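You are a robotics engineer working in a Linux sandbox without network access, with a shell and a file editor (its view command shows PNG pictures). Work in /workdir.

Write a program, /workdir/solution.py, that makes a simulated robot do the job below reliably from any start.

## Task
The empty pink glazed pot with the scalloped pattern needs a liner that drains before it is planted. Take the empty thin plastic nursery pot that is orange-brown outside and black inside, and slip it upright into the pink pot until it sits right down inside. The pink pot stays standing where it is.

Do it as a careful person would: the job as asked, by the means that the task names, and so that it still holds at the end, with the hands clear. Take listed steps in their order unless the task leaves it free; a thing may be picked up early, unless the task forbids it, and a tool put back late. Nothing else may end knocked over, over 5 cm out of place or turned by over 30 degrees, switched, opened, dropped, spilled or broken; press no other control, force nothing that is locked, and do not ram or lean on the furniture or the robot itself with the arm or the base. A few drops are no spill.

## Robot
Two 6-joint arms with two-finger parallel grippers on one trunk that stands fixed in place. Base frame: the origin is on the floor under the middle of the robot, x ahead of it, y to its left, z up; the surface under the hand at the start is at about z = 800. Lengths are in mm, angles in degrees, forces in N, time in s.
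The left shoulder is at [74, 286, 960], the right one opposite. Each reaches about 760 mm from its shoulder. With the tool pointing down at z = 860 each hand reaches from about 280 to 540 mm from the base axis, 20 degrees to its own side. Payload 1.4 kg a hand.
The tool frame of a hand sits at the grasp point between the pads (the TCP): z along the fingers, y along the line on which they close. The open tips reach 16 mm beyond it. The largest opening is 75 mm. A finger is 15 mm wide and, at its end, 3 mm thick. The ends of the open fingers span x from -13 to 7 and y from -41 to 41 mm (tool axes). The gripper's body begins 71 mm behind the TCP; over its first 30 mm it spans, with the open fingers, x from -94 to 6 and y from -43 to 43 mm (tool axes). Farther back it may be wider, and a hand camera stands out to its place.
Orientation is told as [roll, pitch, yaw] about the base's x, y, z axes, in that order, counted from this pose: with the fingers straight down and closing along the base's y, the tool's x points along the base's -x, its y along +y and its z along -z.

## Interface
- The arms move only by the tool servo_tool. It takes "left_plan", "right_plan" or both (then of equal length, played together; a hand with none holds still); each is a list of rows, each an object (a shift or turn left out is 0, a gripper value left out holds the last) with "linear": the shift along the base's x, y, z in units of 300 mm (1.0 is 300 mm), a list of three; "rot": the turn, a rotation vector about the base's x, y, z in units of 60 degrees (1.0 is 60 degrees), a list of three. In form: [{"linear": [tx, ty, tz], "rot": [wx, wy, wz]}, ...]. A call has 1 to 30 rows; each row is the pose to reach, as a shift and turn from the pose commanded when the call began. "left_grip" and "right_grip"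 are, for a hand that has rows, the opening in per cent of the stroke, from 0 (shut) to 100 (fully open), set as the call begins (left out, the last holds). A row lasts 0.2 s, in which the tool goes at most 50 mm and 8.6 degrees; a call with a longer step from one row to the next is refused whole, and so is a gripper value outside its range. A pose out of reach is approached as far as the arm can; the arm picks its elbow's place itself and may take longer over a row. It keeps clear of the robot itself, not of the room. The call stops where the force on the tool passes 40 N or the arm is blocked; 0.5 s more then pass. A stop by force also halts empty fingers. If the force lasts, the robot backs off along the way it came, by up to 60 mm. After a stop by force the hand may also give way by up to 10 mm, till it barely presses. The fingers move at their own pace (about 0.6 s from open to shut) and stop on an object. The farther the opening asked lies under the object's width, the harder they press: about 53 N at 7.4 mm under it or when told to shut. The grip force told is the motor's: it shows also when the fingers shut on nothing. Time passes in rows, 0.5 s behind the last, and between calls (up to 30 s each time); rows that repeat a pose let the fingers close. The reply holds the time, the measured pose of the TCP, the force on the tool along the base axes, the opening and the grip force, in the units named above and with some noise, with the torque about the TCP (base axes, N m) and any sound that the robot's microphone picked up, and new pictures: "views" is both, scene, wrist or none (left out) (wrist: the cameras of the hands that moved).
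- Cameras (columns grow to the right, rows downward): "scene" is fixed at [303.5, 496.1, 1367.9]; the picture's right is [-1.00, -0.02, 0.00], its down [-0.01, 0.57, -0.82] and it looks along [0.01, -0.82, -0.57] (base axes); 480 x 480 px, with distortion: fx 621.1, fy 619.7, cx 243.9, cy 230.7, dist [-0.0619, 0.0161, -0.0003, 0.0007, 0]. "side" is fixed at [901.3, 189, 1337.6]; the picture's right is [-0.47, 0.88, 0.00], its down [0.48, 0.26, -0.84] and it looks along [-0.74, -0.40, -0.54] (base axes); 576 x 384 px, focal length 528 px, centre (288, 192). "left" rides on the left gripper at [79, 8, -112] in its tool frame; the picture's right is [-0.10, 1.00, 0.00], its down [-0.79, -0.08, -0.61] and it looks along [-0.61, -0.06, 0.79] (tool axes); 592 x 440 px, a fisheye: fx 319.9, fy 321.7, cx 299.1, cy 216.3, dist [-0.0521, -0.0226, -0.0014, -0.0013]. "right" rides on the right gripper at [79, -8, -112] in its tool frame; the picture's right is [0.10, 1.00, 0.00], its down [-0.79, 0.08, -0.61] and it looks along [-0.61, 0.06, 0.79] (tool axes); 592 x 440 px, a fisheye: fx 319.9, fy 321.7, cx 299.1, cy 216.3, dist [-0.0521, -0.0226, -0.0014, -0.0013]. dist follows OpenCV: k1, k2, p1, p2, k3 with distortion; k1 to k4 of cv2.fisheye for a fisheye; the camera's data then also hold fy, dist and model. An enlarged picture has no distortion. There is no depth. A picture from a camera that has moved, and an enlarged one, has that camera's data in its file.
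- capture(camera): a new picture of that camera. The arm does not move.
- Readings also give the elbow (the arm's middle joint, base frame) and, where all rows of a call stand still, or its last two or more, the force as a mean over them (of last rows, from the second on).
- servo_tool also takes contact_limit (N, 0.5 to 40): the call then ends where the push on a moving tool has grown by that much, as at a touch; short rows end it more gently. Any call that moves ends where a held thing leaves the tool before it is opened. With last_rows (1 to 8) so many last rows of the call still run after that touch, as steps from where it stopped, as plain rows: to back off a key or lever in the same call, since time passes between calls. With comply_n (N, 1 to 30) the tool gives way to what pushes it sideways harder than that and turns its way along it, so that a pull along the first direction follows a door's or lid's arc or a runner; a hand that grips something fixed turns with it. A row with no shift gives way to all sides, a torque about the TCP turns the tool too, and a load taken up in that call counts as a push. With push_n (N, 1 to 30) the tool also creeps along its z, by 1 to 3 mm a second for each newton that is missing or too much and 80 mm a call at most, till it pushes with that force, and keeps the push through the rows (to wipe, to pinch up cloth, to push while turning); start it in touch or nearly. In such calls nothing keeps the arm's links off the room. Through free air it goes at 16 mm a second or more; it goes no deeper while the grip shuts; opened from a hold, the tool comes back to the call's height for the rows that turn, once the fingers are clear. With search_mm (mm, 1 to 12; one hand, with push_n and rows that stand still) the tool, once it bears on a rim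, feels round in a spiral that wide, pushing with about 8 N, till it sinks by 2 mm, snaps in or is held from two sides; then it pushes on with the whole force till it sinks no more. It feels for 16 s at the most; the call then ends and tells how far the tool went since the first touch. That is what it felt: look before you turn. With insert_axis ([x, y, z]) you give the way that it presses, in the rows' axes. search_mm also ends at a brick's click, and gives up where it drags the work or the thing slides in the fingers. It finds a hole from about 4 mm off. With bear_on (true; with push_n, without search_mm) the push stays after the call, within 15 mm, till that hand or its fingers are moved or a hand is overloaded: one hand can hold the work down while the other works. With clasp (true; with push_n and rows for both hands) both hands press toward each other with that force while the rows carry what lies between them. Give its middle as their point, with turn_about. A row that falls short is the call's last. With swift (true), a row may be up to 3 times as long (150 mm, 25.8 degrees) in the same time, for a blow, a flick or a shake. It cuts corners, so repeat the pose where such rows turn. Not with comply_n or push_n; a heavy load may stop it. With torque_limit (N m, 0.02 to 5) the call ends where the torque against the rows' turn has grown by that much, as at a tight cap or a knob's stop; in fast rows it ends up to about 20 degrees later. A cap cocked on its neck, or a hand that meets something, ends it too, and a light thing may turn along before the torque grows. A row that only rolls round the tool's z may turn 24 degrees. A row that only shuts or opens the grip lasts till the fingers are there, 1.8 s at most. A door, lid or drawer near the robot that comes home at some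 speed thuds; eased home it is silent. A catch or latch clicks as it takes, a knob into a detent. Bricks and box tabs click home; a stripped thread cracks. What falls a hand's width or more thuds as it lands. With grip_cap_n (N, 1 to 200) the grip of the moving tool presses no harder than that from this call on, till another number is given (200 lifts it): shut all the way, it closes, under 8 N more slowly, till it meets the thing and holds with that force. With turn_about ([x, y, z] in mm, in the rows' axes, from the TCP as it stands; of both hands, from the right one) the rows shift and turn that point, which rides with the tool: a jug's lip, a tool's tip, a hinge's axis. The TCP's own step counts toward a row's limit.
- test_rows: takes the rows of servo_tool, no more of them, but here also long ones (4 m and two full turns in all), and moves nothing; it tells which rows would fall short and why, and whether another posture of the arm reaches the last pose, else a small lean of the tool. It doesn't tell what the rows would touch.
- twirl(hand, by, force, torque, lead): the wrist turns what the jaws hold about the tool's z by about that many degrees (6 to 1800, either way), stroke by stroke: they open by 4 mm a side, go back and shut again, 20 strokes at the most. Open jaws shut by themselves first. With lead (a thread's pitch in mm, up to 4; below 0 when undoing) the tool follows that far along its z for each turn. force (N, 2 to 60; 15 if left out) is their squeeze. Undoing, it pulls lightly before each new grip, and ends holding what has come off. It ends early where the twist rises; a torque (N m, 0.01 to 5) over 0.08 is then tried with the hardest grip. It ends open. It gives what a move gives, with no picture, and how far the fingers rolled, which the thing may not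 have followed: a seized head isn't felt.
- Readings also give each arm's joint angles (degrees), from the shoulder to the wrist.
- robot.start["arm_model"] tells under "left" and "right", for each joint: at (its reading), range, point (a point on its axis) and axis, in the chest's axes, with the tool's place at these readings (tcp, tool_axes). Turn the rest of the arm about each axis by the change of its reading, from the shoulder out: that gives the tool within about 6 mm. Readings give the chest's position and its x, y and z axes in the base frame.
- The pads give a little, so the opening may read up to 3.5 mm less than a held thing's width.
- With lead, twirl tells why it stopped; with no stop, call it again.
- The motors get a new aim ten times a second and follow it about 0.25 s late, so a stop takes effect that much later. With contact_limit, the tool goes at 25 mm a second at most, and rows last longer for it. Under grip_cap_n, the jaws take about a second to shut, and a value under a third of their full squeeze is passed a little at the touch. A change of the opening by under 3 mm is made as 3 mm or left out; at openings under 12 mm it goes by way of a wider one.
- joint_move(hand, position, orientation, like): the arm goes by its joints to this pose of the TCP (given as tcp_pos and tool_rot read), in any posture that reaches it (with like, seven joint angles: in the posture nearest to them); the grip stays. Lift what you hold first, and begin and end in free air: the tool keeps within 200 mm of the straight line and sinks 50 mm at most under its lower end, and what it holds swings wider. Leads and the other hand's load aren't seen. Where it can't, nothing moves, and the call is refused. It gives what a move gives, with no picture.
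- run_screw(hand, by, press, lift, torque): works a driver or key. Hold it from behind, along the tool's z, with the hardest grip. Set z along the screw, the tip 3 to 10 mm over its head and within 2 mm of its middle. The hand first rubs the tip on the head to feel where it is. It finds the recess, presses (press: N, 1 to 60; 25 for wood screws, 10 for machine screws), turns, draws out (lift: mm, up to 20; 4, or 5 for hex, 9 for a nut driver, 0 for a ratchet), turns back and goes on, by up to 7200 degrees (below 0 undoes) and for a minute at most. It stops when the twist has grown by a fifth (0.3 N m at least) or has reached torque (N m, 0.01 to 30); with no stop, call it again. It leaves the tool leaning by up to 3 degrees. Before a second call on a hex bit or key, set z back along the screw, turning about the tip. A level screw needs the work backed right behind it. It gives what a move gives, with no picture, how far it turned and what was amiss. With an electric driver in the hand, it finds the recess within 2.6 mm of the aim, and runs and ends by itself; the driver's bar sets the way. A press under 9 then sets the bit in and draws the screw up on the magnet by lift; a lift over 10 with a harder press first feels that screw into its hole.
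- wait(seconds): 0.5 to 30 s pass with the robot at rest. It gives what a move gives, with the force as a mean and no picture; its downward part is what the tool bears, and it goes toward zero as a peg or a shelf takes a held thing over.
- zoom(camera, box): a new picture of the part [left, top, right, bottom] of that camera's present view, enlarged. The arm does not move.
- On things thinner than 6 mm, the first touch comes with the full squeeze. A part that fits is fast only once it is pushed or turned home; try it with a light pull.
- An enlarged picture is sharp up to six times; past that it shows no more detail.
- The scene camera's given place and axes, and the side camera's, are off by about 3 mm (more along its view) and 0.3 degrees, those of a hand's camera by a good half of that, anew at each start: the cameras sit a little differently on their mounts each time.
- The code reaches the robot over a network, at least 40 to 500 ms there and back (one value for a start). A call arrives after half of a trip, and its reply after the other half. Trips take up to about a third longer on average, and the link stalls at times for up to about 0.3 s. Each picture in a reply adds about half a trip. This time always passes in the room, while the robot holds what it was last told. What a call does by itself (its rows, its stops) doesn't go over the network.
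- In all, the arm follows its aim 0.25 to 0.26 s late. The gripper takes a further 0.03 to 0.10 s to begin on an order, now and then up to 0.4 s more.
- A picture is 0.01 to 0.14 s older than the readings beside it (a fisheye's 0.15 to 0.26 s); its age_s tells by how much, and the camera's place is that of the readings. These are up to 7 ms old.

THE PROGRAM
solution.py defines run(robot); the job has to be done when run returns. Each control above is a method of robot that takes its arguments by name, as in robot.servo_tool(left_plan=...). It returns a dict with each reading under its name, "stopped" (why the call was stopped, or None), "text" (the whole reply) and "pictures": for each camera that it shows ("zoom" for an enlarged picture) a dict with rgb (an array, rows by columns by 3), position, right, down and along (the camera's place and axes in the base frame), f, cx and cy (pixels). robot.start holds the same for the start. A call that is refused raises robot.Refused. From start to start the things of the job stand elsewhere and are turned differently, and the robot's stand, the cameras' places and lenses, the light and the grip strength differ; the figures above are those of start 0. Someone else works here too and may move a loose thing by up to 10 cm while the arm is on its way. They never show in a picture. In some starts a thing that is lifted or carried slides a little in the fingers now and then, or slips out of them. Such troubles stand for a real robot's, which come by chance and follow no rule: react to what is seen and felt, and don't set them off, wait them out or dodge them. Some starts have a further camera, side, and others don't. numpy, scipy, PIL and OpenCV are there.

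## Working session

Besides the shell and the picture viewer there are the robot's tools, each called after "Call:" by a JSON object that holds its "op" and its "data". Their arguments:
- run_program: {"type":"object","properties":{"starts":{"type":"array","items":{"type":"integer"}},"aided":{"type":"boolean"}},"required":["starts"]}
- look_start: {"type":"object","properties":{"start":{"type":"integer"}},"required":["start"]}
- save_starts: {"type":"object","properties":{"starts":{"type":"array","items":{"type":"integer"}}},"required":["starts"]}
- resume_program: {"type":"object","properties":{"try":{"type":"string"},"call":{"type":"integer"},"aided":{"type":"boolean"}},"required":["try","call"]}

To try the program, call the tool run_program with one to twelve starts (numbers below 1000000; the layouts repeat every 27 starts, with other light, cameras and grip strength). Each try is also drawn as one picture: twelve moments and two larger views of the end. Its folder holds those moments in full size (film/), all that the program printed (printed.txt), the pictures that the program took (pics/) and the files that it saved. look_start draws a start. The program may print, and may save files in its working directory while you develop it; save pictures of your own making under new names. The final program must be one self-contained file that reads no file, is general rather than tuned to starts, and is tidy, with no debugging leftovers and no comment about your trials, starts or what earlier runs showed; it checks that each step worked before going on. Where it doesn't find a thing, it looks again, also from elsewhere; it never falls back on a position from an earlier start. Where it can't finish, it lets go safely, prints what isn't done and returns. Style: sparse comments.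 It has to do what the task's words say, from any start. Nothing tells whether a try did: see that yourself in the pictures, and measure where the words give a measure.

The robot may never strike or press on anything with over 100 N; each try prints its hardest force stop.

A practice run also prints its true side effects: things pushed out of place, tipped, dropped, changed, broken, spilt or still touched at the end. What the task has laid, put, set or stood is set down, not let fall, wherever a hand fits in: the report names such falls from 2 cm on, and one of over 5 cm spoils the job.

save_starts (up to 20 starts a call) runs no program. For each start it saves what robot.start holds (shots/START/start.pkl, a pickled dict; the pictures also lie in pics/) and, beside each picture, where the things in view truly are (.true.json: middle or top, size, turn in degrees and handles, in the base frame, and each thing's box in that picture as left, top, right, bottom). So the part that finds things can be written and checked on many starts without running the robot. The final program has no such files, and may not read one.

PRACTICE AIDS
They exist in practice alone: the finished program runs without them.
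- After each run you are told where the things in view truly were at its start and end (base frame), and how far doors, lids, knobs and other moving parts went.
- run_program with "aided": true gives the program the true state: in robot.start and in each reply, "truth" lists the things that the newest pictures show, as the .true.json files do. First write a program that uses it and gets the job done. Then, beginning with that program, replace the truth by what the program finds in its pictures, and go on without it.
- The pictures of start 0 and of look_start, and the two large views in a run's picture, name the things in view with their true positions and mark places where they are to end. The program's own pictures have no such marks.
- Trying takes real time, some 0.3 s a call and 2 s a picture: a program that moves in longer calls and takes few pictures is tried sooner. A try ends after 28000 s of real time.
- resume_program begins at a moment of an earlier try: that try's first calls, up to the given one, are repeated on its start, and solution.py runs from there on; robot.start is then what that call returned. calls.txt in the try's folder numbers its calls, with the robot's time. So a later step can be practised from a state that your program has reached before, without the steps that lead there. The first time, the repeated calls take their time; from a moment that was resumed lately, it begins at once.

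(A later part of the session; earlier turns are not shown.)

```bash
cd /workdir && ls && cat build.sh && cat src/a_vision.py
```

```text
build.sh
cam.py
clean.py
colstat.py
dev.py
kin.py
kin_explore.py
mont.py
pics
runs
shots
solution.py
src
start0
t1.py
t2.py
t3.py
t4.py
truth.py
v
#!/bin/bash
cd /workdir; cat src/a_vision.py src/b_arm.py src/c_job.py > clean.py
if [ "$1" = clean ]; then cp clean.py solution.py; else cat clean.py $2 src/z_dev.py > solution.py; fi
python3 -c "import ast;ast.parse(open('solution.py').read())"
"""Slips the orange-brown nursery pot (the liner) upright into the pink glazed pot."""
from collections import namedtuple

import cv2
import numpy as np
from scipy.spatial.transform import Rotation

UP = np.array([0.0, 0.0, 1.0])
FLAT = np.array([1.0, 1.0, 0.0])
BENCH = 800.0
HANDS = ("left", "right")

# Radii of the lip, the mouth, the wall's top and its foot; depths below the rim of the lip and the foot.
Shape = namedtuple("Shape", "lip mouth wall foot lip_depth foot_depth height")
SHAPES = {"liner": Shape(55.0, 49.4, 49.5, 37.0, 2.5, 117.0, 119.0),
          "pink": Shape(59.0, 56.0, 59.5, 58.0, 1.0, 106.0, 117.0)}
PINK_FLOOR = 8.0
TRUST = {"mouth": 1.0, "lip": 1.0, "far rim": 1.0, "near rim": 0.7, "wall": 0.6, "foot": 0.25}

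# How far a pot may be from its last pose (shift and turn along the base's axes) for each way of resting.
FREEDOM = {"stands": np.array([12, 12, 0.3, 0.002, 0.002, 0.002]),
           "lies": np.array([12, 12, 2, 0.03, 0.03, 0.2]),
           "free": np.array([9, 9, 9, 0.17, 0.17, 0.17])}

# A pot's pose: the middle of its rim and the direction in which it is open.
Pot = namedtuple("Pot", "top axis")


def unit(v):
    return v / (np.linalg.norm(v, axis=-1, keepdims=True) + 1e-12)


def dot(a, b):
    return (a * b).sum(-1)


def turn(vector):
    return Rotation.from_rotvec(vector).as_matrix()


def turn_between(R0, R1):
    return Rotation.from_matrix(R1 @ R0.T).as_rotvec()


def angle(a, b):
    return np.degrees(np.arccos(np.clip(dot(a, b), -1, 1)))


def align(a, b):
    """The least rotation that takes direction a to direction b."""
    across = np.cross(a, b)
    if np.linalg.norm(across) < 1e-6:
        across = np.cross(a, [0.6, 0.8, 0.0])
    return turn(unit(across) * np.radians(angle(a, b)))


def ramp(x, low, high):
    return np.clip((x - low) / (high - low), 0, 1)


def standing(kind, xy):
    return Pot(np.array([xy[0], xy[1], BENCH + SHAPES[kind].height]), UP)


def grid(xs, ys, z):
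    return np.stack(np.meshgrid(xs, ys, [z]), -1).reshape(-1, 3)


# ---------------------------------------------------------------- seeing

class Offset:
    """Where a camera truly is, as a shift and a turn about a pivot from where it is told to be."""

    def __init__(self, shift_sd, turn_sd):
        self.value = np.zeros(6)
        self.sd = np.repeat([shift_sd, np.radians(turn_sd)], 3)

    def loosen(self, distance, degrees):
        """A hand's error changes with its posture."""
        change = distance + 4 * degrees
        self.sd = np.minimum(self.sd + change * np.repeat([0.025, 0.00015], 3), np.repeat([10, 0.06], 3))

    def confirm(self):
        self.sd = np.minimum(self.sd, np.repeat([1.0, 0.004], 3))

    @property
    def rough(self):
        return self.sd[3] > 0.04


class View:
    """One picture with its colour classes, which are taken relative to the bench's wood."""

    def __init__(self, name, picture, offset, pivot, wood=None):
        self.name, self.pic, self.offset, self.pivot = name, picture, offset, np.asarray(pivot, float)
        self.rgb = cv2.GaussianBlur(picture["rgb"].astype(np.float32), (0, 0), 0.8)
        self.wood = self.wood_colour(wood)
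        log = np.log((self.rgb + 2) / (self.wood + 2)).astype(np.float32)
        light, red, blue = log[..., 0], log[..., 0] - log[..., 1], log[..., 2] - log[..., 1]
        lit = ramp(light, -1.9, -1.5)
        pink = ramp(red, 0.07, 0.2) * ramp(blue + 0.15 * red, 0.0, 0.06) * lit
        orange = ramp(red, 0.07, 0.17) * ramp(-blue - 0.15 * red, 0.0, 0.05) * lit
        black = ramp(light, -1.45, -1.9)
        dark = ramp(light, -0.45, -0.85) * (1 - np.maximum(pink, orange))
        grey = np.maximum(dark, ramp(blue - red, 0.08, 0.16))
        self.inside = {"pink": pink, "orange": orange, "coloured": ramp(red, 0.2, 0.35) * lit}
        self.blobs = {"pink": cv2.blur(pink, (5, 5)), "liner": cv2.blur(np.maximum(orange, black), (5, 5))}
        # Grey may be an arm in the way, so it counts less ascalest a pot than bare wood does.
        self.votes = {"pink": 2 * pink - 1 + np.maximum(0.8 * grey, 0.7 * orange) * (1 - pink),
                      "orange": 2 * orange - 1 + np.maximum(0.7 * grey, 0.7 * pink) * (1 - orange),
                      "black": np.maximum(2 * black - 1, np.maximum(1.1 * dark, 0.7 * grey) - 1)}

    def wood_colour(self, earlier):
        uv, ok = self.project(grid(np.arange(350, 660, 8), np.arange(-450, 450, 8), BENCH))
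        colours = self.rgb[uv[ok, 1].astype(int), uv[ok, 0].astype(int)] + 1
        if earlier is not None:
            tint = np.log(colours / earlier)
            colours = colours[(np.ptp(tint, axis=1) < 0.12) & (tint[:, 1] > -0.8)]
        if len(colours) < 30:
            return earlier if earlier is not None else np.array([180.0, 167.0, 150.0])
        return np.median(colours[colours[:, 1] >= np.median(colours[:, 1])], axis=0)

    @property
    def eye(self):
        value = self.offset.value
        return self.pivot + value[:3] + turn(value[3:]) @ (self.pic["position"] - self.pivot)

    def told(self, points):
        value = self.offset.value
        return (points - self.pivot - value[:3]) @ turn(value[3:]) + self.pivot

    def project(self, points):
        pic, k = self.pic, self.pic.get("dist")
        d = self.told(points) - pic["position"]
        x, y, z = d @ pic["right"], d @ pic["down"], d @ pic["along"]
        ok = z > 20
        z = np.maximum(z, 20)
        a, b = x / z, y / z
        r2 = a * a + b * b + 1e-12
        if pic.get("model") == "fisheye":
            t = np.arctan(np.sqrt(r2))
            scale = t * np.polyval([k[3], k[2], k[1], k[0], 1], t * t) / np.sqrt(r2)
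            a, b, ok = a * scale, b * scale, ok & (t < 1.0)
        elif k is not None:
            scale = np.polyval([k[4], k[1], k[0], 1], r2)
            a, b = (a * scale + 2 * k[2] * a * b + k[3] * (r2 + 2 * a * a),
                    b * scale + 2 * k[3] * a * b + k[2] * (r2 + 2 * b * b))
            ok &= r2 < 1.5
        u, v = pic["cx"] + pic["f"] * a, pic["cy"] + pic.get("fy", pic["f"]) * b
        height, width = self.rgb.shape[:2]
        return np.stack([u, v], -1), ok & (u > 2) & (u < width - 3) & (v > 2) & (v < height - 3)


def pot_frame(tops, axes, eye):
    toward = eye - tops
    e1 = unit(toward - axes * dot(toward, axes)[..., None])
    return np.stack([e1, np.cross(axes, e1), axes], -2)


def surface(kind):
    """Points on a pot that faces +x, with their normals scaled by area, and which lie in its mouth."""
    s = SHAPES[kind]
    n = np.arange(48)
    disc = np.sqrt((n + 0.5) / 48)[:, None] * np.c_[np.cos(2.4 * n), np.sin(2.4 * n), 0 * n]
    a, t = (g.ravel() for g in np.meshgrid(np.radians(np.linspace(-88, 88, 12)), np.linspace(0.1, 0.95, 7)))
    out = np.c_[np.cos(a), np.sin(a), 0 * a]
    radius = s.wall + (s.foot - s.wall) * t
    points = [disc * s.mouth, out * radius[:, None] - np.outer(t * s.foot_depth, UP), disc[1::3] * s.foot - s.height * UP]
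    normals = [np.tile(UP * np.pi * s.mouth ** 2 / 48, (48, 1)),
               (out - UP * (s.wall - s.foot) / s.foot_depth) * (radius * np.pi * s.foot_depth / 84)[:, None],
               np.tile(-UP * np.pi * s.foot ** 2 / 16, (16, 1))]
    return np.vstack(points), np.vstack(normals), np.arange(148) < 48


SURFACES = {kind: surface(kind) for kind in SHAPES}


def colour_votes(view, kind, tops, axes, pots):
    """For many poses: the votes of the pixels in the mouth and on the wall, and the two parts' apparent areas."""
    local, normals, mouth = SURFACES[kind]
    eye = view.eye
    frames = pot_frame(tops, np.broadcast_to(axes, tops.shape), eye)
    points = tops[:, None] + local @ frames
    toward = eye - points
    area = np.maximum(dot(normals @ frames, toward), 0) / dot(toward, toward) ** 1.5
    if kind == "liner" and "pink" in pots:
        area *= ~hidden(points.reshape(-1, 3), eye, "pink", pots["pink"], 0.0).reshape(area.shape)
    uv, ok = view.project(points)
    u, v = (np.where(ok, uv[..., i] + 0.5, 0).astype(int) for i in (0, 1))
    if kind == "pink":
        votes = view.votes["pink"][v, u]
    else:
        votes = np.where(mouth, view.votes["black"][v, u], view.votes["orange"][v, u])
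    votes = votes * ok * area
    return votes @ mouth, votes @ ~mouth, area @ mouth + 1e-6, area @ ~mouth + 1e-6


def likeness(view, kind, tops, axes, pots):
    """From -1 to 1: how well the colours agree with each pose. A liner needs both its colours."""
    mouth, wall, mouth_area, wall_area = colour_votes(view, kind, tops, axes, pots)
    whole = (mouth + wall) / (mouth_area + wall_area)
    if kind == "pink":
        return whole
    slack = 0.08 * (mouth_area + wall_area)
    return np.minimum(whole, np.minimum((mouth + slack) / (mouth_area + slack), (wall + slack) / (wall_area + slack)) + 0.3)


def coverage(view, kind, tops, axes, pots):
    """How much of the pot's colours each pose covers, as a share of a pot at its last known place."""
    full = 11000 / np.sum((view.eye - pots[kind].top + 40 * pots[kind].axis) ** 2)
    return sum(colour_votes(view, kind, tops, axes, pots)[:2]) / full


def moved(pot, steps, pivot):
    turns = turn(steps[..., 3:])
    return Pot(pivot + steps[..., :3] + turns @ (pot.top - pivot), turns @ pot.axis)


def climb(worth, sd, rounds=8, count=160):
    """Cross-entropy search for the shift and turn of the greatest worth, with a mild pull toward none."""
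    rng = np.random.default_rng(0)
    mean, cov = np.zeros(6), np.eye(6)
    for _ in range(rounds):
        steps = rng.multivariate_normal(mean, cov, count)
        steps[0] = mean
        best = steps[np.argsort(0.004 * dot(steps, steps) - worth(steps * sd))[:count // 8]]
        cov = 0.75 * (best - mean).T @ (best - mean) / len(best) + 0.15 * cov
        mean = best.mean(0)
    return mean * sd


def hidden(points, eye, kind, pot, margin):
    """Which points lie behind this pot's wall or lip."""
    s = SHAPES[kind]
    frame = pot_frame(pot.top, pot.axis, eye)
    p, d = (points - pot.top) @ frame.T, unit(eye - points) @ frame.T
    with np.errstate(all="ignore"):
        t = -p[:, 2] / d[:, 2]
        r = np.linalg.norm(p + t[:, None] * d, axis=1)
        behind = (t > 4) & (r > s.mouth - margin) & (r < s.lip + margin)
        slope = (s.wall - s.foot) / s.foot_depth
        r0, dr = s.wall + margin + slope * p[:, 2], slope * d[:, 2]
        a, b = dot(d[:, :2], d[:, :2]) - dr * dr, dot(p[:, :2], d[:, :2]) - r0 * dr
        root = np.sqrt(b * b - a * (dot(p[:, :2], p[:, :2]) - r0 * r0))
        t = np.maximum((root - b) / a, (-root - b) / a)
        h = p[:, 2] + t * d[:, 2]
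    return behind | ((t > 4) & (h < -2) & (h > -s.height))


def outline(kind, pot, eye):
    """The pot's edges as seen from eye: (name, points, normals pointing off the edge's own colour) for each."""
    s = SHAPES[kind]
    frame = pot_frame(pot.top, pot.axis, eye)
    camera = frame @ (eye - pot.top)
    away, above = max(camera[0], 1e-6), camera[2]
    a = np.linspace(-np.pi, np.pi, 72, endpoint=False)
    ring = np.c_[np.cos(a), np.sin(a), 0 * a]
    slope = (s.wall - s.foot) / s.foot_depth
    grazing = (s.wall + slope * above) / away
    near = ring[:, 0] * away > s.lip

    def circle(radius, depth, keep, sign):
        points = ring * radius - np.outer(depth + 0 * a, UP)
        normals = unit(np.cross(points - camera, np.cross(UP, ring))) * sign
        return points[keep], normals[keep]

    sign = 1 if above > 0 else -1
    if kind == "liner":
        edges = {"lip": circle(s.lip, s.lip_depth * (near == (above > 0)), near | (above > 0), sign),
                 "mouth": circle(s.mouth, 0, np.full(72, above > 10), 1)}
    else:
        edges = {"far rim": circle(s.lip, s.lip_depth, ~near, sign), "near rim": circle(s.mouth, 0.3, near, -sign)}
    sign = 1 if above > -s.height else -1
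    edges["foot"] = circle(s.foot, s.foot_depth, (sign * (ring[:, 0] - grazing) > 0.1) & (np.arange(72) % 2 == 0), sign)
    if abs(grazing) < 0.98:
        depth = np.tile(np.linspace(8, 0.92 * s.foot_depth, 16), 2)
        out = np.c_[np.full(32, grazing), np.repeat([-1, 1], 16) * np.sqrt(1 - grazing ** 2), np.zeros(32)]
        edges["wall"] = out * (s.wall - slope * depth)[:, None] - np.outer(depth, UP), unit(out - slope * UP)
    result = []
    for name, (points, normals) in edges.items():
        points, normals = pot.top + points @ frame, normals @ frame
        if name in ("foot", "wall"):
            keep = ~hidden(points + normals * 2, eye, kind, pot, 0.0)
            points, normals = points[keep], normals[keep]
        result.append((name, points, normals))
    return result


def find_edges(view, kind, name, points, normals, reach):
    """Looks across each predicted edge point. Gives how far out the edge lies (mm), how clear it is,
    the picture's scale there (px/mm) and whether the point is in the picture."""
    uv, ok = view.project(points)
    tangent = unit(view.project(points + unit(np.cross(normals, points - view.eye)))[0] - uv)
    across = np.c_[-tangent[:, 1], tangent[:, 0]]
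    scale = dot(across, view.project(points + normals)[0] - uv)
    across, scale = across * np.sign(scale)[:, None], np.maximum(np.abs(scale), 0.05)
    half = int(np.clip(reach * np.median(scale), 2, 50)) + 3
    s = np.arange(-half, half + 1)
    lines = (uv[:, None, None] + s[:, None] * across[:, None, None]
             + np.array([-2, 0, 2])[:, None, None] * tangent[:, None, None]).reshape(-1, len(s), 2).astype(np.float32)

    def sample(image):
        values = cv2.remap(image, lines, None, cv2.INTER_LINEAR, borderMode=cv2.BORDER_REPLICATE)
        return values.reshape(len(points), 3, len(s), -1).mean(1)

    rgb = sample(view.rgb) / view.wood
    change = rgb[:, 2:] - rgb[:, :-2]
    if name in ("mouth", "lip"):
        slope = np.maximum(change.mean(-1), 0)
        before, after = rgb[:, 1:-5].mean(-1) + 0.04, rgb[:, 5:-1].mean(-1) + 0.04
        plain = 1 - sample(view.inside["coloured"])[:, 1:-5, 0]
        if name == "mouth":
            gate = ramp(before, 0.4, 0.22) * ramp(after / before, 1.1, 1.4) * plain
            merit = np.maximum(np.log(after / before), 0) / np.sqrt(after)
        else:
            gate = ramp(before, 0.9, 0.6) * ramp(after, 0.3, 0.45) * plain
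            merit = np.maximum(after - before, 0)
    else:
        slope = np.linalg.norm(change - 0.7 * change.mean(-1, keepdims=True), axis=-1)
        inside = sample(view.inside["pink" if kind == "pink" else "orange"])[..., 0]
        gate = np.maximum(inside[:, :-6], inside[:, 1:-5]) * (1 - np.minimum(inside[:, 5:-1], inside[:, 6:]))
        merit = np.sqrt(slope[:, 2:-2])
    mid, left, right = slope[:, 2:-2], slope[:, 1:-3], slope[:, 3:-1]
    clarity = gate * ramp(mid, 0.012, 0.035) * ((mid >= left) & (mid > right))
    k = np.argmax(clarity * merit * np.exp(-(s[3:-3] / half) ** 2), axis=1)
    i = np.arange(len(points))
    fine = 0.5 * (right - left)[i, k] / np.maximum((2 * mid - left - right)[i, k], 1e-6)
    return (s[3:-3][k] + np.clip(fine, -0.5, 0.5)) / scale, clarity[i, k] * ok, scale, ok


def fit(views, pots, spread, reaches=(18, 14, 10, 7, 5, 4, 3, 2.5, 2.5)):
    """Fits pots and camera offsets to the edges in all views at once.

    spread holds each pot's prior sd for shift and turn. Gives the pots and, for each pot and
    view, the number of edge points that agree and the number that should have been in view.
    """
    kinds = list(pots)
    prior = np.concatenate([spread[kind] for kind in kinds] + [view.offset.sd for view in views])
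    total = np.zeros(len(prior))
    support = {}
    for reach in reaches:
        H, b = np.diag(prior ** -2.0), -total / prior ** 2
        for j, view in enumerate(views):
            eye = view.eye
            for i, kind in enumerate(kinds):
                index = np.r_[6 * i:6 * i + 6, 6 * (len(kinds) + j):6 * (len(kinds) + j) + 6]
                agree = expected = 0
                for name, points, normals in outline(kind, pots[kind], eye):
                    keep = np.ones(len(points), bool)
                    for other in kinds:
                        if other != kind:
                            keep &= ~hidden(points, eye, other, pots[other], 1.0)
                    if keep.sum() < 2:
                        continue
                    points, normals = points[keep], normals[keep]
                    gap, clarity, scale, ok = find_edges(view, kind, name, points, normals, reach)
                    trust = 0.25 if name == "lip" and reach > 4 else TRUST[name]
                    noise = np.hypot(0.6 / scale, 0.4)
                    weight = clarity / (1 + (gap / np.maximum(0.35 * reach, noise)) ** 2) ** 2 * (trust / 2 / noise) ** 2
                    A = np.c_[normals, np.cross(points - pots[kind].top, normals),
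                              -normals, -np.cross(points - view.pivot, normals)]
                    H[np.ix_(index, index)] += A.T @ (A * weight[:, None])
                    b[index] += A.T @ (weight * gap)
                    if name != "foot":
                        agree += int(((clarity > 0.3) & (np.abs(gap) < np.hypot(1.2 / scale, 1.0))).sum())
                        expected += int(ok.sum())
                support[kind, view.name] = agree, expected
        step = np.linalg.solve(H, b)
        total += step
        pots = {kind: moved(pots[kind], step[6 * i:6 * i + 6], pots[kind].top) for i, kind in enumerate(kinds)}
        for j, view in enumerate(views):
            view.offset.value = view.offset.value + step[6 * (len(kinds) + j):][:6]
    return pots, support


def resting_poses(kind, pink):
    """The ways in which a pot may be at rest, each with many poses to try."""
    xs, ys = np.arange(220, 740, 10), np.arange(-460, 520, 10)
    height = SHAPES[kind].height
    upright = grid(xs, ys, BENCH + height)
    ways = [("stands", upright, np.tile(UP, (len(upright), 1)))]
    if kind == "liner":
        ways.append(("stands", upright - height * UP, np.tile(-UP, (len(upright), 1))))
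        s = SHAPES[kind]
        rise = np.arctan2(s.lip - s.foot, s.foot_depth - s.lip_depth)
        heading = np.radians(np.arange(0, 360, 15))
        axes = np.c_[np.cos(heading) * np.cos(rise), np.sin(heading) * np.cos(rise), 0 * heading + np.sin(rise)]
        middles = grid(xs[::2], ys[::2], BENCH + s.lip * np.cos(rise) - height / 2 * np.sin(rise))
        ways.append(("lies", (middles[:, None] + axes * height / 2).reshape(-1, 3), np.tile(axes, (len(middles), 1))))
        rng = np.random.default_rng(0)
        tilts = rng.uniform(0, 1, (3000, 1)) ** 2
        axes = turn(unit(rng.normal(size=(3000, 3)) * FLAT) * tilts * np.radians(100)) @ UP
        middles = pink.top + rng.uniform(-1, 1, (3000, 3)) * (5 + 35 * tilts ** 0.5) + (100 * tilts ** 0.4 - 55) * UP
        ways.append(("free", middles + axes * height / 2, axes))
    return ways


def search(views, kind, pots):
    """The best pose of a pot anywhere on the bench, as (score, way of resting, pose)."""
    best = (-np.inf, None, None)
    for way, tops, axes in resting_poses(kind, pots.get("pink")):
        hits = np.zeros(len(tops), bool)
        for view in views:
            uv, ok = view.project(tops if way == "free" else tops - axes * 55)
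            u, v = (np.where(ok, uv[:, i], 0).astype(int) for i in (0, 1))
            hits |= ok & (view.blobs[kind][v, u] > 0.3)
        if not hits.any():
            continue
        tops, axes = tops[hits], axes[hits]

        def worth(tops, axes):
            return sum(likeness(view, kind, tops, axes, pots) for view in views)

        scores = np.concatenate([worth(tops[i:i + 1000], axes[i:i + 1000]) for i in range(0, len(tops), 1000)])
        pot = Pot(tops[scores.argmax()], axes[scores.argmax()])
        middle = pot.top - 55 * pot.axis
        pot = moved(pot, climb(lambda steps: worth(*moved(pot, steps, middle)), FREEDOM[way]), middle)
        score = worth(pot.top[None], pot.axis)[0]
        if score > best[0]:
            best = score, way, pot
    return best
```

```bash
cd /workdir && cat src/b_arm.py
```

```text
# ---------------------------------------------------------------- reaching

DOWN = np.diag([-1.0, 1.0, -1.0])
UPPER_ARM, FOREARM, STROKE = 264.0, 252.2, 75.0
TIP = np.array([7.0, 0.0, 16.0])
# Balls that cover the hand, in the tool's frame: x, y, z, radius.
HAND = np.array([[79, 0, -112, 24], [-44, 0, -110, 42], [-44, 0, -170, 45], [-70, 0, -230, 55]]
                + [[x, y, -78, 12] for x in (-4, -44, -84) for y in (-50, 0, 50)], float)
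FINGERS = np.array([[x, y * side, z, r] for side in (-1, 1)
                    for x, y, z, r in ((0, 21, 12, 5), (-8, 26, -15, 10), (-25, 32, -42, 16))], float)


def about(axis, radians):
    return turn(np.multiply.outer(radians, axis))


def posture(base, p, R):
    """The arm's heading and the wrist's lean, swing and roll; and where the wrist is from the shoulder."""
    x, z = R[..., 0], R[..., 2]
    w = p - 44 * x - 166.3 * z - base
    out = unit(w * FLAT)
    side = np.cross(UP, out)
    lean = np.arctan2(dot(z, out), -z[..., 2])
    link = np.sin(lean)[..., None] * out - np.cos(lean)[..., None] * UP
    x0 = np.cross(side, link)
    angles = [np.arctan2(w[..., 1], w[..., 0]), lean, np.arcsin(np.clip(dot(z, side), -1, 1)),
              np.arctan2(dot(np.cross(x0, x), z), dot(x0, x))]
    wrist = w - 74 * link
    return np.stack(angles, -1), dot(wrist, out) - 20, wrist[..., 2]


def orientation(angles):
    heading, lean, swing, roll = np.moveaxis(angles, -1, 0)
    return about(UP, heading) @ about([0, -1, 0], lean) @ about([1, 0, 0], swing) @ DOWN @ about(UP, roll)


def reach_margin(base, p, R):
    """Roughly the degrees left to the nearest joint limit; below zero out of reach."""
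    angles, out, up = posture(base, p, R)
    heading, lean, swing, roll = np.degrees(np.moveaxis(angles, -1, 0))
    span = np.hypot(out, up)
    d = np.clip(span, 50, UPPER_ARM + FOREARM)
    lift = np.arccos(np.clip((UPPER_ARM ** 2 + d * d - FOREARM ** 2) / (2 * UPPER_ARM * d), -1, 1))
    bend = np.arccos(np.clip((UPPER_ARM ** 2 + FOREARM ** 2 - d * d) / (2 * UPPER_ARM * FOREARM), -1, 1))
    shoulder, elbow = 90 - np.degrees(np.arctan2(up, out) + lift), 193.8 - np.degrees(bend)
    pitch = 180 - lean - shoulder - elbow
    return np.min([(UPPER_ARM + FOREARM - 4 - span) / 2, 88 - np.abs(pitch), 118 - np.abs(roll), 75 - np.abs(swing),
                   170 - elbow, 100 - np.abs(heading), (out - 100) / 3], axis=0)


def gap_to_pot(points, kind, pot):
    s = SHAPES[kind]
    h = dot(points - pot.top, pot.axis)
    r = np.linalg.norm(points - pot.top - h[..., None] * pot.axis, axis=-1) - s.lip
    h = np.maximum(h, -s.height - h)
    return np.hypot(np.maximum(r, 0), np.maximum(h, 0)) + np.minimum(np.maximum(r, h), 0)


def clearance(p, R, balls, pots):
    """The least gap between these balls of the hand and the bench or these pots."""
    points = p[..., None, :] + balls[:, :3] @ np.swapaxes(R, -1, -2)
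    gaps = [points[..., 2] - BENCH] + [gap_to_pot(points, kind, pot) for kind, pot in pots.items()]
    return (np.min(gaps, axis=0) - balls[:, 3]).min(-1)


def rim_pinch(side, lean, depth):
    """The liner's pose in the tool's frame for a pinch of its rim, the fingers lying along its sloping wall."""
    lean = np.radians(lean)
    R = about([1, 0, 0], np.radians(-5.5 * side)) @ about([0, -1, 0], lean) @ DOWN
    corner = np.array([(depth * np.tan(lean) - 16 * np.cos(lean)) / 2, side * (51.5 - 0.1 * depth), -depth])
    return Pot(R.T @ (R @ TIP - corner), R.T @ UP)


def tool_poses(held, top, axis):
    """All round the liner's axis: the tool poses at which the liner, held so, has this pose."""
    R = about(axis, np.radians(np.arange(0, 360, 4))) @ align(held.axis, axis)
    return top - R @ held.top, R


def carried(held, p, R):
    return Pot(p + R @ held.top, R @ held.axis)


class Stuck(Exception):
    """The job can't go on."""


class Upset(Exception):
    """Something isn't as it was planned; look and plan anew."""


class Arm:
    """One arm. Poses are true ones: what its camera has shown of the readings' error is allowed for."""

    def __init__(self, robot, name):
        self.robot, self.name = robot, name
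        self.offset = Offset(10, 3.4)
        points = robot.start["arm_model"][name]["point"]
        self.base = np.add(robot.start["chest position"], [points[0][0], points[0][1], points[1][2]])
        self.note(robot.start)
        self.command = self.read
        self.moves = 0

    def note(self, reply):
        R = Rotation.from_euler("xyz", reply[self.name + "_tool_rot"], degrees=True).as_matrix() @ DOWN
        self.read = np.array(reply[self.name + "_tcp_pos"], float), R
        self.width = reply[self.name + "_width"]

    @property
    def pose(self):
        return self.read[0] + self.offset.value[:3], turn(self.offset.value[3:]) @ self.read[1]

    def as_read(self, p, R):
        return p - self.offset.value[:3], turn(self.offset.value[3:]).T @ R

    def margin(self, p, R):
        return reach_margin(self.base, *self.as_read(p, R))

    def path(self, start, end, share):
        """Straight for the grasp point; the orientation goes by the wrist's joints, to keep within their range."""
        a, b = posture(self.base, *start)[0], posture(self.base, *end)[0]
        return start[0] + np.outer(share, end[0] - start[0]), orientation(a + np.outer(share, b - a))

    def play(self, ps, Rs, **options):
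        for i in range(0, len(ps), 26):
            (p0, R0), before = self.command, self.read
            rows = [{"linear": ((p - p0) / 300).tolist(), "rot": (np.degrees(turn_between(R0, R)) / 60).tolist()}
                    for p, R in zip(ps[i:i + 26], Rs[i:i + 26])]
            reply = self.robot.servo_tool(**{self.name + "_plan": rows}, **options)
            self.note(reply)
            self.moves += 1
            self.offset.loosen(np.linalg.norm(self.read[0] - before[0]),
                               np.degrees(np.linalg.norm(turn_between(before[1], self.read[1]))))
            self.command = ps[i:i + 26][-1], Rs[i:i + 26][-1]
            if reply["stopped"] or np.linalg.norm(self.command[0] - self.read[0]) > 18:
                self.command = self.read
            if reply["stopped"]:
                raise Upset(f"the {self.name} arm was stopped")

    def steer(self, p, R, speed, **options):
        """Moves the commanded pose, easing in and out."""
        ps, Rs = self.path(self.command, (p, R), np.linspace(0, 1, 21))
        swept = 20 * np.degrees(np.linalg.norm(turn_between_all(Rs), axis=1)).max()
        count = int(np.ceil(1.6 * max(np.linalg.norm(p - self.command[0]) / (0.2 * speed), swept / 7, 0.5)))
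        share = (1 - np.cos(np.pi * np.r_[np.arange(1, count + 1) / count, 1])) / 2
        self.play(*self.path(self.command, (p, R), share), **options)

    def go(self, p, R, speed=160, within=None, opening=None):
        """Goes to a true pose; with within (mm), it then creeps till the readings are that near."""
        p, R = self.as_read(p, R)
        options = {} if opening is None else {self.name + "_grip": 100 * opening / STROKE}
        if within is None or np.linalg.norm(p - self.read[0]) > 20:
            lag = 0 if within is None else 7 * unit(p - self.read[0])
            self.steer(p - lag, R, speed, **options)
        for _ in range(0 if within is None else 7):
            error, twist = p - self.read[0], turn_between(self.read[1], R)
            if np.linalg.norm(error) < within and np.linalg.norm(twist) < 0.03:
                break
            self.steer(self.command[0] + 0.85 * error, turn(0.7 * twist) @ self.command[1], 40)

    def grip(self, opening):
        p, R = self.command
        self.play([p] * 5, [R] * 5, **{self.name + "_grip": 100 * opening / STROKE})


def turn_between_all(Rs):
    return Rotation.from_matrix(Rs[1:] @ np.swapaxes(Rs[:-1], 1, 2)).as_rotvec()
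```

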